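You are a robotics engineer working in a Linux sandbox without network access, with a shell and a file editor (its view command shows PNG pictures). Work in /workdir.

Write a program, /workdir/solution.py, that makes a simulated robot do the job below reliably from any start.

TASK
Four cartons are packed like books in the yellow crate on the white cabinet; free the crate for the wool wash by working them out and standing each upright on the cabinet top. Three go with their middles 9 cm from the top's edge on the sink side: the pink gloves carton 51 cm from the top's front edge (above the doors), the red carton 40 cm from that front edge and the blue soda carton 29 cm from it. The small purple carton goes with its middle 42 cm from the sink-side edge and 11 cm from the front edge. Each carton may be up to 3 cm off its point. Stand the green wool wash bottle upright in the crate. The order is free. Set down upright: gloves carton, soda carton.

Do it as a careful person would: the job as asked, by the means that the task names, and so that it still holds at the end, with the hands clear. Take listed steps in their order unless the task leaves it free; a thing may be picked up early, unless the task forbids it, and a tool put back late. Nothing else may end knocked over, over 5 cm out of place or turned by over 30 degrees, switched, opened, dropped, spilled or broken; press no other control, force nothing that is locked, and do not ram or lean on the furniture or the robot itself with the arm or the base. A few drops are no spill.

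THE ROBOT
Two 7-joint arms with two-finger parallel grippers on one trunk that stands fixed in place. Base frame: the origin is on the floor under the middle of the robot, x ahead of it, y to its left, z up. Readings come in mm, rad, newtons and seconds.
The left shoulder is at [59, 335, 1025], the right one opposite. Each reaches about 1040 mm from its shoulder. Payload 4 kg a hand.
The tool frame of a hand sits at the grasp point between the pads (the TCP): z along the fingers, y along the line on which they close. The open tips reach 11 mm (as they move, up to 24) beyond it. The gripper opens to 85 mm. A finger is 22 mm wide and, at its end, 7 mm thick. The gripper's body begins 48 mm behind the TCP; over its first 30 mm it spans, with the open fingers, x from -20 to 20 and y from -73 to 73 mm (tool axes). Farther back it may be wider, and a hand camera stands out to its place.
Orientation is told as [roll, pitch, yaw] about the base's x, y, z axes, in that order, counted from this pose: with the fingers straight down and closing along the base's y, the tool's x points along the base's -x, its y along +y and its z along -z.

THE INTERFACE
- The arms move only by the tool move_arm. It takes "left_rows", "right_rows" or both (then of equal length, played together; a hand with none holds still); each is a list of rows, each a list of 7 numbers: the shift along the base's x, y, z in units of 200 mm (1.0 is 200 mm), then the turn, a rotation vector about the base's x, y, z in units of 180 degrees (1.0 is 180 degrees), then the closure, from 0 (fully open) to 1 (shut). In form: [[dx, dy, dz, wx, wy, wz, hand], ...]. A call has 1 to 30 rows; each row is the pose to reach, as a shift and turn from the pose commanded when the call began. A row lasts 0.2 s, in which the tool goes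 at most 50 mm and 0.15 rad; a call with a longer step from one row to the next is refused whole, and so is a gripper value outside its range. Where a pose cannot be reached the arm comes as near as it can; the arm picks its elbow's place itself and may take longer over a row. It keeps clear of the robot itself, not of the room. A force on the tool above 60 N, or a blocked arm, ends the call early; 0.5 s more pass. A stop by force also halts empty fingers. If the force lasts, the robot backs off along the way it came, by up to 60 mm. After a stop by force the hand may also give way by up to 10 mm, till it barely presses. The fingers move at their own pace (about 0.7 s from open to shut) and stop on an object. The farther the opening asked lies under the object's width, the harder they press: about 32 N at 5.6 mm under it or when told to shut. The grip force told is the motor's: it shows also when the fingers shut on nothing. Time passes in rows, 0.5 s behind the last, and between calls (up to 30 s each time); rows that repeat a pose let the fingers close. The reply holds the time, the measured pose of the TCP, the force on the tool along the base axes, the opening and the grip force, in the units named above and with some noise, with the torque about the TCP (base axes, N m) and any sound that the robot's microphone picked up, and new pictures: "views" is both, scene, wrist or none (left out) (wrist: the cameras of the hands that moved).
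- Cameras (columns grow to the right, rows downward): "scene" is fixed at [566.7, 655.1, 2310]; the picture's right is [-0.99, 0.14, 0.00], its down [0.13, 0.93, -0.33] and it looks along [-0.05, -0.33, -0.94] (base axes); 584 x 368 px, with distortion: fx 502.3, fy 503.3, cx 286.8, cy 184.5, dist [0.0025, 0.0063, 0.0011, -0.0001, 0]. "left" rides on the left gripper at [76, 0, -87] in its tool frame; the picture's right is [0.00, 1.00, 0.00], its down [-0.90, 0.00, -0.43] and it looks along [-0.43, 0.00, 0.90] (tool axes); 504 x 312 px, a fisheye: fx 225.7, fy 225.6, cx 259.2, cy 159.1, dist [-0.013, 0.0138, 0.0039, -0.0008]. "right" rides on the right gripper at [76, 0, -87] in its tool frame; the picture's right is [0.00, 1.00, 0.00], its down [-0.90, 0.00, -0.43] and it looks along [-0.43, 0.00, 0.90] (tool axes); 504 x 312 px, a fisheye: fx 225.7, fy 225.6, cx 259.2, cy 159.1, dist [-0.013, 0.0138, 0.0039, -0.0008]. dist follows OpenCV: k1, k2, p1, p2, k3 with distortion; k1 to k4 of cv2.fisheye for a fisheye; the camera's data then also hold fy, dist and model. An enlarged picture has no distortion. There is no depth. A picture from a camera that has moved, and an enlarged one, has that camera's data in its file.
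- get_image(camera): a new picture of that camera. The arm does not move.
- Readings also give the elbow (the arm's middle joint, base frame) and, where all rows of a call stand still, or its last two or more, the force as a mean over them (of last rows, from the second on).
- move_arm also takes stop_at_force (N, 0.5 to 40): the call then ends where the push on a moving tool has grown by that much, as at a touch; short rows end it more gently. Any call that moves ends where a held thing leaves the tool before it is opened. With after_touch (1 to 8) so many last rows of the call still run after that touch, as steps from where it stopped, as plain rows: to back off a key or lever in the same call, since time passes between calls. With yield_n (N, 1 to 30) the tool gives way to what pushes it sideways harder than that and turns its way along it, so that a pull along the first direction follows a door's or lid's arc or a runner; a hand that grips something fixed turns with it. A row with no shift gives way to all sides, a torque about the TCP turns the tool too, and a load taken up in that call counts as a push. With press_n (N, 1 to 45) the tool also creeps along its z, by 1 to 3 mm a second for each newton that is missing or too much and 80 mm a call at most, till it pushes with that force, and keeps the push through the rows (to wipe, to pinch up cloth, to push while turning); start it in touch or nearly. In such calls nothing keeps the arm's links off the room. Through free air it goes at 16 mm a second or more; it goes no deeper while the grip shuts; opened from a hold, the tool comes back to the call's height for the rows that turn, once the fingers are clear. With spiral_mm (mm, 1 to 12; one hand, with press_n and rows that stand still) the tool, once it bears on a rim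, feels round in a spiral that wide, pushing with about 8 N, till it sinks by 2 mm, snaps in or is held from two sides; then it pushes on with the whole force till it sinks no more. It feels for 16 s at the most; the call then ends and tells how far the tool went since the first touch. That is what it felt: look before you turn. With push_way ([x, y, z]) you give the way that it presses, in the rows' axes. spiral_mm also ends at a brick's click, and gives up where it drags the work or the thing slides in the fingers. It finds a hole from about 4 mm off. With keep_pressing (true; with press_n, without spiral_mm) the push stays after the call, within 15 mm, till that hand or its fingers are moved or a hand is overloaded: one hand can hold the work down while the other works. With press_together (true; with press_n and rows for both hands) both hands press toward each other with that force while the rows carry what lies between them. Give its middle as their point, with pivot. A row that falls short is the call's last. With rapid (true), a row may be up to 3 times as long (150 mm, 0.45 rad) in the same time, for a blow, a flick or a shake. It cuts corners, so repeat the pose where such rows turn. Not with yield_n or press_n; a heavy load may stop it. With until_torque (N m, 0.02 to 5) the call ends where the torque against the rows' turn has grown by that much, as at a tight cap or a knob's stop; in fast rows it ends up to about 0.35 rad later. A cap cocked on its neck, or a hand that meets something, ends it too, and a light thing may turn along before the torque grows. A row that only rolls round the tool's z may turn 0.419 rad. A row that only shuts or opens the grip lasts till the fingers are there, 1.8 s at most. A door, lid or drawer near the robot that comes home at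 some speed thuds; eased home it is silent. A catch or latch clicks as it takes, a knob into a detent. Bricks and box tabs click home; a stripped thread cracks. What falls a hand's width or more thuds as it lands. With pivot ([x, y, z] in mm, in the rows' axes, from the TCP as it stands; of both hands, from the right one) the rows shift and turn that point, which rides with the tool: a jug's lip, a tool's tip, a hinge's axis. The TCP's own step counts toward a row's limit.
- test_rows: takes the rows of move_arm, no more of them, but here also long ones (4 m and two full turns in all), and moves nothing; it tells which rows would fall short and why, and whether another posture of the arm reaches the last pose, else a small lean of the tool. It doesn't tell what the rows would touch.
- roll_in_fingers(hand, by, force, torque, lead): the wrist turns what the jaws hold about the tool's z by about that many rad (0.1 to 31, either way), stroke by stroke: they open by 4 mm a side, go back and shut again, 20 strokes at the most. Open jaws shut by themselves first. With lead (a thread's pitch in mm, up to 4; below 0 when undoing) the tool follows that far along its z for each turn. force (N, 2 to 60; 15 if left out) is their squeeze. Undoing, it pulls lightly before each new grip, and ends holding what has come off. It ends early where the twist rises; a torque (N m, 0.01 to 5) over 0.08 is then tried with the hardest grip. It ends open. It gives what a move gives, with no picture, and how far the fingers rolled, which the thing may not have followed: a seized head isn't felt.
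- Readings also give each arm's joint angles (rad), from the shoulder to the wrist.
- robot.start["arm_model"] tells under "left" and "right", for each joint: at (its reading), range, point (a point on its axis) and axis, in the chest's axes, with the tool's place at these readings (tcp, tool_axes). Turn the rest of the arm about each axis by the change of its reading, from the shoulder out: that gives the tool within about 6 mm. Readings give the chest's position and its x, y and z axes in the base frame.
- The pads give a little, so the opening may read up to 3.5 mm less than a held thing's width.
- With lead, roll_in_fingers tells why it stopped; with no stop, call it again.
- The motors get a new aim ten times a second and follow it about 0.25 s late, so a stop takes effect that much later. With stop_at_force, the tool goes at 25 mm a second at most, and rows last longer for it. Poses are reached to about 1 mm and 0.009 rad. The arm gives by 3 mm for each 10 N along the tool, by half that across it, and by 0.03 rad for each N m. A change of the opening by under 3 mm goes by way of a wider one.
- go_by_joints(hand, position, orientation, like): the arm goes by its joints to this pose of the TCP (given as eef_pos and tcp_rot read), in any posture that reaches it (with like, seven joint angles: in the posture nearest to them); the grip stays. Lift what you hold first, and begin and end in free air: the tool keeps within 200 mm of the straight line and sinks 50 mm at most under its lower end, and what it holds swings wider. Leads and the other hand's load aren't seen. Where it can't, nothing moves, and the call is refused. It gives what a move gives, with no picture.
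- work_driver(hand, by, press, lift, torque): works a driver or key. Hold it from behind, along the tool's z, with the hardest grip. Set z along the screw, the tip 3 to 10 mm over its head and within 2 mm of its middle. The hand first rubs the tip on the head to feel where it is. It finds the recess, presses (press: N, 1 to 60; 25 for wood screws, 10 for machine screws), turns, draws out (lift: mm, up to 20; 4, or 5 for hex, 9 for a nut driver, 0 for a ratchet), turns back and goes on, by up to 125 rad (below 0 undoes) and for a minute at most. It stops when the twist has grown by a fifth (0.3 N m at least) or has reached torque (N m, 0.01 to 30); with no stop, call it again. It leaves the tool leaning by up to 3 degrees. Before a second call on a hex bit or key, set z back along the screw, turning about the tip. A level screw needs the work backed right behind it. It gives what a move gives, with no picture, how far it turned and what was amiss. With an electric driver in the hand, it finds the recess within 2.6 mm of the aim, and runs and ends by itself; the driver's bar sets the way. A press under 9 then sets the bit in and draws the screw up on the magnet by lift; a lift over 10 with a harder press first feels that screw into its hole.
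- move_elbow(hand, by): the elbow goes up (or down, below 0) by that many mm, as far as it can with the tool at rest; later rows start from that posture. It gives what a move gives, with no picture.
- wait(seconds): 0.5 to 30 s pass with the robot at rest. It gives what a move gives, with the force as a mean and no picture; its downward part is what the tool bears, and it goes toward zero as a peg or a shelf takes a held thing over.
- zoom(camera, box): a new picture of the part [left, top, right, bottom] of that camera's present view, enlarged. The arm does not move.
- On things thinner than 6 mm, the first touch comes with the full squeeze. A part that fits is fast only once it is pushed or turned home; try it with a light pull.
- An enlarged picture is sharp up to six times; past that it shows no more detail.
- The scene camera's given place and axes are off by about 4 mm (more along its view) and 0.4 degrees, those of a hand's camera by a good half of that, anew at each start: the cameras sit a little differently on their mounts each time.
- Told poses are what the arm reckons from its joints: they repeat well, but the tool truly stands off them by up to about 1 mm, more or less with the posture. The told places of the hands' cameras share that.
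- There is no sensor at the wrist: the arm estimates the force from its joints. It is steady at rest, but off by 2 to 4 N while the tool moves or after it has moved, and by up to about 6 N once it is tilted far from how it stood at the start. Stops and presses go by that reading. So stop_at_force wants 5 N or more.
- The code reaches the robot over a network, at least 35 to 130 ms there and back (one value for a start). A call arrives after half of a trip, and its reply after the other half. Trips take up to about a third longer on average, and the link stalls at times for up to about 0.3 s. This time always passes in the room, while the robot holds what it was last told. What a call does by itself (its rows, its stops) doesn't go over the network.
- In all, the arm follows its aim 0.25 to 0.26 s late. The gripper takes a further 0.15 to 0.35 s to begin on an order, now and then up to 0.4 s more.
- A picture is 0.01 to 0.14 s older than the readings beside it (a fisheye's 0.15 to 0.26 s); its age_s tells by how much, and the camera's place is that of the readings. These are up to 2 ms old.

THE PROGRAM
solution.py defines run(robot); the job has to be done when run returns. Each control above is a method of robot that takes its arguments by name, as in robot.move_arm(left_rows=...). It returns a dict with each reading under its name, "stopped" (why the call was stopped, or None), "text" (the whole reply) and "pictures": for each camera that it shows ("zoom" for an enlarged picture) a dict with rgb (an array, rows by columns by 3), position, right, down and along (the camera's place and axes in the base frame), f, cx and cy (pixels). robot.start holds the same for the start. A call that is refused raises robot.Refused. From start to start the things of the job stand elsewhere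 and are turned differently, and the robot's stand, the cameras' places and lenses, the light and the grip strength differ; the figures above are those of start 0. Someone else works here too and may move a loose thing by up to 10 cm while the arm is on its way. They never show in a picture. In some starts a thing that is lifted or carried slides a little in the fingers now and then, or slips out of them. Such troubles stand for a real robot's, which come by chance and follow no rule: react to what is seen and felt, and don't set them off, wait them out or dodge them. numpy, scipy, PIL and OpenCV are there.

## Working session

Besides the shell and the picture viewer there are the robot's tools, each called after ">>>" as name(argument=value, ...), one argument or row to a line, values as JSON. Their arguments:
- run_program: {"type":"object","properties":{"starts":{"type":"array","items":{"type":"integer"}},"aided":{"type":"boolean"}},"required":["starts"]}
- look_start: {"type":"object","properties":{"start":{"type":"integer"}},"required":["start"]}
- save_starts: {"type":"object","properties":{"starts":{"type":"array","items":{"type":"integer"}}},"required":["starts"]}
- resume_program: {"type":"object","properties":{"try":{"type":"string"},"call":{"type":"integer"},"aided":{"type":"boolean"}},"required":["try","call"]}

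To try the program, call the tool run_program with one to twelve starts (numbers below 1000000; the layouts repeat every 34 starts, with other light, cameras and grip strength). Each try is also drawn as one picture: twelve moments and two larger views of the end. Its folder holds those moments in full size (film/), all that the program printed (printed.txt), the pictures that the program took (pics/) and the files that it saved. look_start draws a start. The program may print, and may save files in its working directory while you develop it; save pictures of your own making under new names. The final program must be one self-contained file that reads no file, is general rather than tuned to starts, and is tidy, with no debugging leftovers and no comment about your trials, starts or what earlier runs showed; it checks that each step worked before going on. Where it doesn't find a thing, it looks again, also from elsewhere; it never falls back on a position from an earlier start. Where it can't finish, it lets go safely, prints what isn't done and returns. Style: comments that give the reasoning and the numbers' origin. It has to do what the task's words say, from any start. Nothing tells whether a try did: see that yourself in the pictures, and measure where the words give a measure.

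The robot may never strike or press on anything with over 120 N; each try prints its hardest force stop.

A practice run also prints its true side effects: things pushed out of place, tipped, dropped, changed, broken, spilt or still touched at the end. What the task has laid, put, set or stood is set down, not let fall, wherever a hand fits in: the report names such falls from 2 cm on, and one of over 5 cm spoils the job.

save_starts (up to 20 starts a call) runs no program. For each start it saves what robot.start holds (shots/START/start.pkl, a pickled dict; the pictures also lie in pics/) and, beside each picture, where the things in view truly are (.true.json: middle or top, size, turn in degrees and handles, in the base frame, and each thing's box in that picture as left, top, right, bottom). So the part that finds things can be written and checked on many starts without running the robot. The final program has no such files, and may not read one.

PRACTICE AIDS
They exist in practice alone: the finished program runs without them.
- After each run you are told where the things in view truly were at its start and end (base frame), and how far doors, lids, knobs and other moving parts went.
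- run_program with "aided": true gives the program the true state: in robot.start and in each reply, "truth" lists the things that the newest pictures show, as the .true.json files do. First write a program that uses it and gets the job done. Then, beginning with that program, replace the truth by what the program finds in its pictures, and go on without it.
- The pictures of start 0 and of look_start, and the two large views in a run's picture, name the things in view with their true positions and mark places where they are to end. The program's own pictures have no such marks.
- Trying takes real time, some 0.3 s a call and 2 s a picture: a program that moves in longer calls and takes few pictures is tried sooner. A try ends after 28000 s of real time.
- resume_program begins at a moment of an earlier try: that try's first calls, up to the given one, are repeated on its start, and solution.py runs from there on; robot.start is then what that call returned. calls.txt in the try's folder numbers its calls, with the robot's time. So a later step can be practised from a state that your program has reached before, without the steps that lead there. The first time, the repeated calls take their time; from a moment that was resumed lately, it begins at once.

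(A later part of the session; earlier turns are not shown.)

```bash
cd /workdir; cmp solution.py /tmp/solution_028.py && echo same; wc -l solution.py src/*.py; ls
```

```text
same
  1646 solution.py
   219 src/a_model.py
   265 src/b_vision.py
   189 src/c_plan.py
   322 src/d_world.py
   138 src/e_arm.py
   119 src/f_eyes.py
   101 src/g_grip.py
   293 src/h_job.py
  3292 total
an6.py
an_bird.py
an_col.py
an_fitshape.py
an_shape.py
build.sh
data.py
dev.py
exp
geo.py
kin0.py
lay.py
lib.py
log.txt
mont.py
pics
rep.py
runs
shots
show.sh
solution.py
solution_028_backup.txt
src
start0
summ.py
t_140.py
t_159.py
t_blue.py
t_bright.py
t_close.py
t_dbg.py
t_dbg2.py
t_dbg3.py
t_ends.py
t_fake.py
t_fallen.py
t_fallen2.py
t_fix.py
t_fix2.py
t_flip.py
t_fuzz.py
t_gone.py
t_groups.py
t_hand.py
t_hand2.py
t_hand3.py
t_hand4.py
t_hard.py
t_hard2.py
t_jumps.py
t_land.py
t_miss.py
t_notice.py
t_notice2.py
t_notice3.py
t_ov.py
t_plan.py
t_post.py
t_route.py
t_slides.py
t_survey.py
t_survey2.py
t_top.py
t_top2.py
t_top3.py
t_wrist.py
trouble.sh
v
viz.py
```

```bash
cd /workdir; cat src/d_world.py
```

```text
# ------------------------------------------------------------ grasps and plans

# The tallest carton can be pinched above its neighbours; each one taken then frees the next.
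ORDER = ("pink", "blue", "red", "purple", "bottle")

COLLAR = 48.0            # width of the collar under the wool wash's cap, where it is held
COLLAR_DEPTH = 53.0      # from the cap's top to just under that collar
STAND_OFF = 55.0         # a little more than the deepest grip
EASING = 12.0            # a lift that takes most of a thing's weight off the top while it slides

# Where a thing may go, the cost of each spot, and the heading that it should have there, if any.
Aim = namedtuple("Aim", "spots costs askew", defaults=[None])
Plan = namedtuple("Plan", "cost side grasp depth release")


def grip_width(thing):
    return thing.size[1] if thing.carton else COLLAR


def open_width(thing):
    """The opening on the way in: room for the cameras' error, yet slim among the neighbours."""
    return grip_width(thing) + (20 if thing.carton else 30)


def full_depth(thing, tilt):
    """How far under a thing's top the pads go: a carton must stay clear of the fingers' links."""
    if not thing.carton:
        return COLLAR_DEPTH
    return min(40.0, 49 * np.cos(np.radians(tilt)) - 9 * np.sin(np.radians(tilt)))


def grasp_pose(thing, heading, tilt, depth):
    """The pose with the pads at the thing's middle, their lowest corner `depth` under its top."""
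    if thing.carton:
        heading += wrap(thing.yaw - heading, 180)
    tip, sin, cos = tip_reach(grip_width(thing)), np.sin(np.radians(tilt)), np.cos(np.radians(tilt))
    # The part of a pad that bears lies round a point 14 mm from the tip; a pad is 22 mm wide.
    x, y, z = thing.top - (tip - 14) * sin * about_z(heading)[:, 0]
    return np.array([x, y, z - depth + tip * cos + 11 * sin, heading, tilt])


def backed(poses, distance):
    """The poses drawn back along the fingers."""
    moved = np.array(poses)
    moved[..., :3] -= distance * tool_axes(poses)[..., 2]
    return moved


def stand_off(thing, poses):
    """Where the open fingers are just clear: above a carton, in front of the bottle's cap."""
    return poses + STAND_OFF * RISE if thing.carton else backed(poses, STAND_OFF)


def in_tool(pose, points):
    return (points - pose[:3]) @ tool_axes(pose)


def carried(thing, grasp, pose):
    """Where a thing taken at one pose of the hand is at another."""
    turn = tool_axes(pose) @ tool_axes(grasp).T
    return thing.at(pose[:3] + turn @ (thing.place - grasp[:3]), turn @ thing.turn)


def tightness(clear, spare):
    """A cost for a pose at which the hand works; infinite where it would touch or can't reach."""
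    cost = 400 / (np.maximum(clear, 0) + 4) + 8 * ramp(spare, 35, 0)
    return np.where((clear > 2) & (spare > 0), cost, np.inf)


class World:
    """Where everything is thought to be, and what the arms could do there."""

    def __init__(self, shoulders):
        self.shoulders = shoulders
        self.things = catalogue()
        self.top = Thing("top", [block(0, TOP_SIZE[0], 0, TOP_SIZE[1], -200, 0)])
        self.fixed = []

    def set_top(self, corner, turn):
        self.top = self.top.at(corner, turn)
        self.fixed = [fixture.at(corner, turn) for fixture in fixtures()]

    def overhead(self):
        """The fixtures that can hide a thing from a camera above them."""
        return [fixture.balls(50) for fixture in self.fixed if fixture.low[2] > 400]

    def on_top(self, from_front, from_sink):
        return self.top.place + self.top.turn @ [from_front, from_sink, 0.0]

    def grid_on_top(self, from_front, from_sink):
        return self.top.place + grid(from_front, from_sink, 0) @ self.top.turn.T

    def others(self, key):
        return [thing for name, thing in self.things.items()
                if name != key and thing.place is not None]

    def obstacles(self, key=None, shut_crate=False):
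        """All but one thing. To a load in transit the crate is a solid block."""
        found = self.fixed + self.others(key)
        if shut_crate:
            found = [Thing(each.name, each.outline).at(each.place, each.turn) for each in found]
        return found

    def in_crate(self, points):
        crate = self.things["crate"]
        local = (points - crate.place) @ crate.turn
        return np.all(np.abs(local[..., :2]) < crate.high[:2], axis=-1)

    def floor_at(self, points):
        return TOP + FLOOR * self.in_crate(points)

    def miss(self, key):
        """How far a carton's middle is from its point."""
        return np.linalg.norm((self.things[key].middle - self.on_top(*GOALS[key]))[:2])

    def in_place(self, key):
        """Whether a thing is known to be where the task wants it. 8 mm are kept back for errors."""
        thing = self.things[key]
        if thing.place is None:
            return False
        return self.miss(key) < GOAL_TOLERANCE - 8 if thing.carton else self.in_crate(thing.place)

    def spots_round(self, point, reach, step):
        """Places to stand on, in the crate or beside it, near a point."""
        spots = point + grid(*[np.arange(-reach, reach + 1, step)] * 2, 0)
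        spots[:, 2] = self.floor_at(spots)
        return spots

    def all_spots(self):
        """Places to stand on all over the top."""
        spots = self.grid_on_top(range(30, 600, 22), range(30, 800, 22))
        spots[:, 2] = self.floor_at(spots)
        return spots

    def packed(self):
        """The cartons that are in the crate, or yet to be found there."""
        return [key for key in ORDER[:4]
                if self.things[key].place is None or self.in_crate(self.things[key].place)]

    def bearing(self, side, point):
        x, y = (point - self.shoulders[side])[:2]
        return np.degrees(np.arctan2(y, x))

    def goal(self, key):
        """The spots at which the task wants a thing."""
        if key == "bottle":
            crate, offsets = self.things["crate"], grid((-20, 0, 20), (-30, 0, 30), 0)
            return Aim(crate.place + offsets @ crate.turn.T, np.linalg.norm(offsets, axis=1) / 10)
        # Up to half of the tolerance may be spent on room; the rest is for the measuring error.
        offsets = np.vstack([[0, 0, 0], 7 * about_z(np.arange(0, 360, 90))[:, :, 0],
                             14 * about_z(np.arange(0, 360, 45))[:, :, 0]])
        # The points in the row are closer together than the cartons are long, so the two nearer
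        # ones stand askew like parked cars, which also leaves room for the fingers between them.
        return Aim(self.on_top(*GOALS[key]) + offsets, np.linalg.norm(offsets, axis=1) ** 2 / 25,
                   65 if key in ("red", "blue") else None)

    def out_of_the_way(self):
        """Spots for the wool wash that are close to it, but well back from the cartons' row."""
        offsets = grid(range(380, 561, 20), range(240, 321, 20), 0)
        spots = self.top.place + offsets @ self.top.turn.T
        return Aim(spots, np.linalg.norm(spots - self.things["bottle"].place, axis=1) / 25
                   + 8 * ramp(offsets[:, 1], 280, 230))

    def anywhere_near(self, key, avoided):
        """Spots all over the top, the nearer to the thing the better, but not the avoided ones."""
        spots = self.grid_on_top(range(80, 541, 65), range(80, 721, 65))
        for place in avoided:
            spots = spots[np.linalg.norm((spots - place)[:, :2], axis=1) > 100]
        return Aim(spots, np.linalg.norm(spots - self.things[key].place, axis=1) / 10)

    def finger_room(self, key, side, gap, poses):
        """The hand's clearance from all but the thing, open and closed: closing tips go deeper."""
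        return np.min([Reach(self.shoulders[side], width, self.obstacles(key)).room(poses)[0]
                       for width in (gap, grip_width(self.things[key]))], axis=0)

    def grasps(self, key):
        """Ways to take an upright thing: cost, side, pose and depth of each."""
        thing, found = self.things[key], []
        packed = thing.carton and self.in_crate(thing.place)
        for side, shoulder in self.shoulders.items():
            bearing = self.bearing(side, thing.place)
            if thing.carton:
                ways = itertools.product([bearing], range(0, 60, 5))
            else:
                ways = itertools.product(bearing + np.arange(-55, 56, 5), range(40, 86, 5))
            poses = np.array([grasp_pose(thing, *way, full_depth(thing, way[1])) for way in ways])
            arm = Reach(shoulder, open_width(thing), self.obstacles(key))
            # In the crate the neighbours only limit the depth, but the arm must be able to go high.
            lifted = [poses + rise * RISE for rise in ((200,) if packed else (0, EASING))]
            clear, spare = np.min([*map(arm.room, (stand_off(thing, poses), *lifted))], axis=0)
            too_far = np.maximum(-Reach(shoulder, 0, weight=thing.weight).room(poses)[1], 0)
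            costs = (tightness(clear, spare) + 0.2 * too_far + 0.06 * np.abs(poses[:, 3] - bearing)
                     + 0.15 * np.abs(poses[:, 4] - (10 if thing.carton else 60)))
            for index in np.argsort(costs)[:min(12, np.isfinite(costs).sum())]:
                depth = full_depth(thing, poses[index, 4])
                rises = np.arange(0, depth - 11 if packed else 1)
                column = poses[index] + np.outer(rises, RISE)
                free = self.finger_room(key, side, open_width(thing), column) > 3.5
                if free.any():
                    rise = rises[free][0]
                    found.append((costs[index] - 0.5 * min(depth - rise, 32), side,
                                  poses[index] + rise * RISE, depth - rise))
        return found

    def release(self, key, side, hold, aim):
        """The cost and pose of the best way to stand a thing, held at the given pose, on an aim."""
        thing = self.things[key]
        bearing = self.bearing(side, aim.spots[np.argmin(aim.costs)])
        inward = -np.sign(self.shoulders[side][1])
        headings = bearing + inward * np.arange(-40, 81, 10)
        points = probe_points(thing)
        foot = np.append(thing.place[:2], points[:, 2].min())
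        poses = np.array([[*(np.append(spot[:2], self.floor_at(spot))
                             + about_z(heading - hold[3]) @ (hold[:3] - foot)), heading, hold[4]]
                          for spot in aim.spots for heading in headings])
        # The load's foot is raised, so that what it is to stand on doesn't count as in the way.
        points[:, 2] = np.maximum(points[:, 2], foot[2] + ROOMY + FLOOR)
        shape = self.shoulders[side], open_width(thing) - 6, self.obstacles(key)
        loaded = Reach(*shape, in_tool(hold, points), thing.weight)
        costs = tightness(*np.min([loaded.room(poses), loaded.room(poses + 45 * RISE),
                                   Reach(*shape).room(stand_off(thing, poses))], axis=0))
        costs += np.repeat(aim.costs, len(headings))
        if aim.askew:
            costs += 0.3 * np.abs(np.abs(poses[:, 3]) - aim.askew)
        else:
            # Held straight out from the shoulder, the bottle would put two wrist joints in line.
            costs += 0.06 * np.abs(poses[:, 3] - bearing + inward * (0 if thing.carton else 20))
        return costs.min(), poses[np.argmin(costs)]

    def plans(self, key, aim):
        """Ways to take a thing and stand it on an aim, the cheapest first."""
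        found = []
        for cost, side, grasp, depth in self.grasps(key):
            more, release = self.release(key, side, grasp, aim)
            if np.isfinite(more):
                found.append(Plan(cost + more, side, grasp, depth, release))
        return sorted(found, key=lambda plan: plan.cost)

    def bottle_in_the_way(self, keys):
        """Whether the wool wash costs one of these cartons the room it needs at its point."""
        trial = copy.copy(self)
        trial.things = dict(self.things)
        for key in keys:
            plans = trial.plans(key, trial.goal(key))
            if not plans:
                point = self.on_top(*GOALS[key]) + 50 * UP
                return self.things["bottle"].distance(point[None])[0] < 120
            _, side, grasp, _, release = plans[0]
            thing = trial.things[key] = carried(trial.things[key], grasp, release)
            arm = Reach(self.shoulders[side], open_width(thing), [self.things["bottle"]],
                        in_tool(release, probe_points(thing)))
            if arm.room(np.array([release, stand_off(thing, release)]))[0].min() < 15:
                return True
        return False

    def loosening(self, key, side, hold, depth):
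        """For a carton held by its very top: the sideways shift that makes most room for slim-set
        fingers to go `depth` deeper, or None if no shift is enough."""
        thing = self.things[key]
        shifts = np.outer(np.outer(range(15), [1, -1]), np.append(tool_axes(hold)[:, 1], [0, 0]))
        points = probe_points(thing)
        points[:, 2] = np.maximum(points[:, 2], thing.place[2] + 20)
        play = np.min([other.distance(points + shifts[:, None, :3]).min(axis=1)
                       for other in self.others(key)], axis=0)
        play = np.minimum.accumulate(play.reshape(-1, 2)).ravel()     # each way, up to a touch
        deeper = hold + shifts - depth * RISE
        room = np.minimum(self.finger_room(key, side, grip_width(thing) + 5, deeper), 3)
        room[play < min(1, play[0])] = -np.inf
        # A neighbour that is only brushed by a finger leans a little and comes back.
        return shifts[np.argmax(room)] if room.max() > -3 else None

    def look_pose(self, key, side, pose):
        """A pose as far behind the stand-off as there is room, with the thing well in view."""
        thing = self.things[key]
        start = stand_off(thing, pose)
        paths = np.array([np.linspace(start, backed(start, back) + rise * RISE, 8)
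                          for back in (80, 40, 0) for rise in (20, 0)])
        arm = Reach(self.shoulders[side], open_width(thing), self.obstacles(key))
        clear = arm.room(paths.reshape(-1, 5))[0].reshape(len(paths), -1).min(axis=1)
        return paths[np.argmax(clear >= min(12, clear[-1] - 1)), -1]

    def free_route(self, side, gap, start, goal, other_arm):
        return Reach(self.shoulders[side], gap, self.obstacles() + [other_arm]).route(start, goal)

    def drawn_in(self, key, side, hold):
        """Where the arm is strong enough to lift a held thing: the pose itself, or else the best
        one to which it can slide the thing along the top. None if there is no such pose."""
        thing = self.things[key]
        points = probe_points(thing)
        points[:, 2] = np.maximum(points[:, 2], thing.place[2] + ROOMY)
        shape = self.shoulders[side], grip_width(thing), self.obstacles(key), in_tool(hold, points)
        ways = about_z(self.bearing(side, hold[:3]) + np.arange(120.0, 241, 10))[:, :, 0]
        lengths = np.arange(0, 200, 5)
        poses = hold + np.pad((ways[:, None] * lengths[:, None]).reshape(-1, 3), ((0, 0), (0, 2)))
        lifted = Reach(*shape, thing.weight).room(poses + 30 * RISE)[1].reshape(len(ways), -1)
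        if lifted[0, 0] > 0:
            return hold
        clear = Reach(*shape).room(poses + EASING * RISE)[0].reshape(len(ways), -1)
        # Where the thing starts out close to something, it only has to get away from it.
        clear += max(8 - clear[0, 0], 0) * ramp(lengths, 80, 0)
        on_the_way = np.minimum.accumulate(clear, axis=1)
        costs = tightness((clear + on_the_way) / 2, lifted) + lengths / 5
        costs[on_the_way < 4] = np.inf
        return poses[np.argmin(costs)] if np.isfinite(costs.min()) else None

    def carry_route(self, key, side, hold, release, other_arm):
        """A path for a held thing, from above where it is lifted to above the release."""
        thing, lift_off = self.things[key], self.drawn_in(key, side, hold)
        if lift_off is None:
            return None
        points = probe_points(thing)
        points[:, 2] -= SAG * ((points - thing.place) @ thing.turn[:, 2] < 1)
        shape = self.shoulders[side], grip_width(thing)
        obstacles, load = self.obstacles(key, shut_crate=True), in_tool(hold, points)
        ends = []
        for pose in (lift_off, release):
            # In the crate the way is straight up or down, past the rim and the other cartons.
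            beside = [other for other in obstacles
                      if self.in_crate(pose[:3]) and self.in_crate(other.place)]
            poses = pose + np.arange(LOW, 260, 3)[:, None] * RISE
            ends.append(poses[np.argmax(Reach(*shape, beside, load).room(poses)[0] > 20)])
        return Reach(*shape, obstacles + [other_arm], load, thing.weight, self.top).route(*ends)
```

```bash
cd /workdir; cat src/h_job.py
```

```text
# ------------------------------------------------------------------- the job

# Pairs of poses above everything on the cabinet, from which the hands' cameras survey it.
VIEWPOINTS = np.array([[[400, 330, 1260, -20, 35], [400, -240, 1260, 15, 35]],
                       [[430, 330, 1340, -25, 68], [430, -240, 1300, 25, 68]],
                       [[400, 520, 1340, -35, 60], [420, -40, 1330, 5, 60]],
                       [[420, 120, 1330, -5, 60], [400, -440, 1310, 35, 60]]], float)
READY = [500, 40, 1300, -25, 45]     # where the left arm begins each piece of work
# Joint angles, the same for both arms: drawn back, and ready; each with the elbow up.
# Rows let the elbow wander, and joints 1 and 3 would wind up to their ends without a fresh start.
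DRAWN_BACK = [0.2, -0.3, 0, 1.6, -0.2, 1.3, 0.3]
READY_POSTURE = [0.85, 0.05, 0, 1.3, 0.2, 1.05, -0.3]

# The opening asked lies this far under a thing's width. 4.6 mm gives about 15 N, which the three
# light cartons bear uncrushed; the soda and the bottle weigh 1 kg each and get the full grip.
SQUEEZE = {"pink": 4.6, "red": 4.6, "purple": 4.6, "blue": 8.0, "bottle": 8.0}
SAFE_DEPTH = 26.0     # a carton may slide some 15 mm in the fingers; its grip should outlast that
MOST_TRIES = 6


class Job:
    def __init__(self, robot):
        readings = dict(robot.start)
        self.arms = {side: Arm(robot, readings, side) for side in ("left", "right")}
        self.world = World({side: arm.shoulder for side, arm in self.arms.items()})
        self.things = self.world.things
        self.eyes = Eyes(robot, self.arms.values(), self.world)
        self.tried = {key: [] for key in ORDER}     # the plans of the attempts so far

    # ---- moving the empty hands

    def other(self, arm):
        return next(other for other in self.arms.values() if other is not arm)

    def travel(self, arm, pose):
        route = self.world.free_route(arm.side, arm.asked, arm.pose, pose, self.other(arm).body())
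        if route is None:
            raise Stuck(f"no clear way for the {arm.side} arm")
        arm.go(route[1:])

    def swing(self, arm, pose, posture):
        """Goes to a high pose by the joints, after rising clear of the things on a planned path."""
        if arm.pose[2] < 1250 or arm.pose[0] > READY[0] + 20:
            self.travel(arm, arm.own(READY))
        arm.swing_to(pose, posture)

    def park(self, arm):
        """Puts an arm beside the work and in front of it, its camera toward the cabinet."""
        middle = self.world.top.place[1] + 210       # between the row of cartons and the purple one
        aside = np.clip(410 + middle * np.sign(arm.shoulder[1]), 330, 560)
        pose = arm.own([330, aside, 1300, -25, 55])
        if not arm.is_at(pose):
            self.swing(arm, pose, DRAWN_BACK)

    def park_both(self):
        """The hand that is further in draws back first."""
        for arm in sorted(self.arms.values(), key=lambda arm: -arm.pose[0]):
            self.park(arm)

    def make_ready(self, arm):
        self.park(self.other(arm))
        self.swing(arm, arm.own(READY), READY_POSTURE)

    # ---- looking for things

    def look_round(self):
        """Takes both hands from viewpoint to viewpoint, and yields all the views so far."""
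        views = []
        for number, poses in enumerate(VIEWPOINTS):
            # The hand that goes further out moves first and makes room for the other.
            moves = sorted(zip(self.arms.values(), poses), key=lambda move: -abs(move[1][1]))
            for arm, pose in moves:
                arm.swing_to(pose, DRAWN_BACK)
            views += self.eyes.look("left", "right")
            if number:
                views += self.eyes.look("scene")
                yield views

    def look_into_crate(self, views):
        """The cartons hide each other from afar, so a hand looks at them from above."""
        crate = self.things["crate"]
        arm = self.arms["right" if crate.place[1] < 100 else "left"]
        self.make_ready(arm)
        for offset in ([-50, 0, 290], [-70, -60, 300], [-70, 60, 300]):
            self.travel(arm, np.append(crate.place + offset, [0, 35]))
            views = views + self.eyes.look(arm.side)
            if self.eyes.find_packed(self.world.packed(), views):
                return
        raise Stuck("the cartons were not all found in the crate")

    def survey(self):
        for arm in self.arms.values():
            arm.unfold()
        for views in self.look_round():
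            if self.eyes.find_room(views):
                return self.look_into_crate(views)
        raise Stuck("the cabinet top and the things on it were not all found")

    def find_again(self, key):
        """Searches the whole top for a thing, and checks the places of the others on the way."""
        self.park_both()
        for views in self.look_round():
            self.eyes.notice_moves(views, key)
            found = self.eyes.search(key, views, self.world.all_spots())
            if found and not self.eyes.fallen(key, views):
                return
        # In falling it may have taken others along.
        missing = [key] + [other for other in ORDER if self.eyes.gone(other, views)]
        self.things.update({each: catalogue()[each] for each in missing})
        raise Stuck(f"the {self.things[key].name} is not seen standing anywhere")

    # ---- moving one thing

    def choose(self, key, aim):
        """The best plan with clear paths that the joints allow, and the way to its look pose."""
        def cost(plan):
            """A plan like one that has been tried before counts as worse."""
            return plan.cost + sum(3 * ramp(np.abs(plan.grasp - old.grasp)[3:].sum(), 15, 0)
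                                   for old in self.tried[key] if old.side == plan.side)

        thing, arm = self.things[key], None
        for plan in sorted(self.world.plans(key, aim), key=cost)[:12]:
            if arm is not self.arms[plan.side]:
                arm = self.arms[plan.side]
                self.make_ready(arm)
            body = self.other(arm).body()
            carry = self.world.carry_route(key, arm.side, plan.grasp, plan.release, body)
            if carry is None:
                continue
            look_pose = self.world.look_pose(key, arm.side, plan.grasp)
            way_in = self.world.free_route(arm.side, open_width(thing), arm.pose, look_pose, body)
            if way_in is None:
                continue
            if arm.can_follow([*way_in[1:], plan.grasp, *carry, plan.release]):
                return plan, way_in[1:]
        raise Unsure(f"no clear way to move the {thing.name}")

    def unchanged(self, before):
        """Whether all things are so near their former poses that a plan for those still holds."""
        return all(np.linalg.norm(thing.place - before[key].place) < 12
                   and (not thing.carton or abs(wrap(thing.yaw - before[key].yaw, 180)) < 10)
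                   for key, thing in self.things.items())

    def approach(self, key, aim):
        """Brings an open hand to the stand-off, looking on the way. Returns the arm and plan."""
        for _ in range(4):
            plan, way_in = self.choose(key, aim)
            arm, planned_for = self.arms[plan.side], dict(self.things)
            arm.asked = open_width(self.things[key])
            arm.go(way_in)
            views = self.eyes.look(arm.side)
            self.eyes.notice_moves(views + self.eyes.look(self.other(arm).side, "scene"), key)
            self.eyes.locate(key, views)
            if self.unchanged(planned_for):
                thing = self.things[key]
                arm.go([stand_off(thing, grasp_pose(thing, *plan.grasp[3:], plan.depth))], CARRY)
                self.eyes.locate(key, views + self.eyes.look(arm.side))
                if self.unchanged(planned_for):
                    return arm, plan
        raise Stuck(f"the {self.things[key].name} does not stay put")

    def grasp(self, arm, key, way, depth):
        """Goes in at this heading and tilt, feeling for anything in the way, and takes hold."""
        thing = self.things[key]
        pose = grasp_pose(thing, *way, depth)
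        for force in (8, 12):      # the force reading drifts by some newtons: one stop may be false
            if not arm.follow([pose], FEELING + 1, stop_at_force=force):
                break
        # A finger may come to rest on a neighbour's edge; no matter, if the grip is deep enough.
        spare = depth - SAFE_DEPTH if thing.carton else 0
        if np.linalg.norm(arm.pose[:3] - pose[:3]) > max(spare, 6):
            raise Stuck(f"the fingers met something on the way to the {thing.name}")
        arm.set_gap(grip_width(thing) - SQUEEZE[key])
        if not arm.holds(thing) or arm.read("finger_gap") > grip_width(thing) + 5:
            raise Unsure(f"the fingers did not close on the {thing.name} as expected")
        # The pads have centred the thing between them, and squared a carton.
        across = arm.axes[:, 1]
        shift = across * (across @ (arm.pose[:3] - thing.top))
        twist = wrap(arm.pose[3] - thing.yaw, 180) if thing.carton else 0.0
        self.things[key] = thing.at(thing.place + shift, about_z(thing.yaw + twist))
        return Grip(arm, key, self.eyes)

    def loosen(self, grip, more):
        """Eases a carton that is held by its very top away from its neighbour, so that the fingers
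        can go that much deeper, and opens them slimly. Returns whether that was possible."""
        arm, hold = grip.arm, grip.arm.pose
        shift = self.world.loosening(grip.key, arm.side, hold, more)
        if shift is None:
            return False
        if shift.any():
            grip.carry([hold + 6 * RISE, hold + shift + 6 * RISE], CAREFUL / 2)
            grip.set_down()
        arm.set_gap(grip_width(grip.thing) + 5)
        return True

    def deliver(self, grip, aim):
        """Lifts the thing, carries it over the aim, checks that all is as planned and lowers it."""
        other = self.other(grip.arm)
        route = grip.route_to(aim(), other.body())
        grip.lift(route)
        for _ in range(3):
            grip.haul(route)
            grip.slide()
            planned_for = dict(self.things)
            self.eyes.notice_moves(self.eyes.look(other.side, "scene"), grip.key)
            if self.unchanged(planned_for):
                return grip.set_down()
            route = grip.route_to(aim(), other.body())
        raise Stuck(f"the place for the {grip.thing.name} does not stay clear")

    def let_go(self, arm, key):
        """Opens the fingers, draws the hand back and looks where the thing stands."""
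        thing, pose = self.things[key], arm.pose
        # Between the cartons in the crate there is only room for a slim opening.
        arm.set_gap(grip_width(thing) + 5 if key in self.world.packed() else open_width(thing) - 6)
        self.things[key] = thing.at(np.append(thing.place[:2], self.world.floor_at(thing.place)),
                                    about_z(thing.yaw))
        # If the joints don't allow the usual way back, the fingers come off straight upward.
        back = stand_off(thing, pose)
        arm.go([back if arm.can_follow([back]) else pose + STAND_OFF * RISE], CAREFUL)
        views = self.eyes.look(arm.side)
        arm.go([self.world.look_pose(key, arm.side, pose)], CARRY)
        views += self.eyes.look(arm.side)
        self.eyes.locate(key, views)
        if self.eyes.fallen(key, views):
            raise Unsure(f"the {thing.name} seems to have tipped over")

    def move(self, key, aim):
        """Takes a thing and stands it where `aim()` says. Whatever happens, the hand ends empty."""
        arm, plan = self.approach(key, aim())
        if key not in self.undone():     # the close look shows it in place after all
            return
        self.tried[key].append(plan)
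        try:
            grip = self.grasp(arm, key, plan.grasp[3:], plan.depth)
            depth = full_depth(grip.thing, plan.grasp[4])
            if plan.depth < SAFE_DEPTH and self.loosen(grip, depth - plan.depth):
                grip = self.grasp(arm, key, arm.pose[3:], depth)
            try:
                self.deliver(grip, aim)
            except Stuck:
                grip.put_anywhere(self.other(arm).body())
                raise
        finally:
            self.let_go(arm, key)

    # ---- the whole

    def undone(self):
        return [key for key in ORDER if not self.world.in_place(key)]

    def stand_back(self):
        """Takes both hands clear and looks over the cabinet once more."""
        self.park_both()
        views = self.eyes.look("left", "right", "scene")
        self.eyes.notice_moves(views)
        for key in [key for key in ORDER if self.eyes.gone(key, views)]:
            self.find_again(key)

    def work(self):
        self.survey()
        tries = Counter()

        def open_steps():
            return [key for key in self.undone() if tries[key] < MOST_TRIES]

        while open_steps():
            key, row = open_steps()[0], [key for key in open_steps() if key in ORDER[:3]]
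            aim = partial(self.world.goal, key)
            if tries["bottle"] < MOST_TRIES / 2 and self.world.bottle_in_the_way(row):
                key, aim = "bottle", self.world.out_of_the_way
            tries[key] += 1
            try:
                self.move(key, aim)
            except Stuck as trouble:
                print(f"Trouble: {trouble}.")
                if isinstance(trouble, Unsure):
                    self.find_again(key)
                if key in self.world.packed():
                    self.look_into_crate([])
            if not open_steps():
                self.stand_back()


def run(robot):
    job = Job(robot)
    try:
        job.work()
    except (Stuck, robot.Refused) as trouble:
        print(f"Stopped: {trouble}.")
    left = [job.things[key].name for key in job.undone()]
    print(f"Not done: {', '.join(left)}." if left else
          "Done: the cartons stand at their points and the wool wash in the crate.")
```

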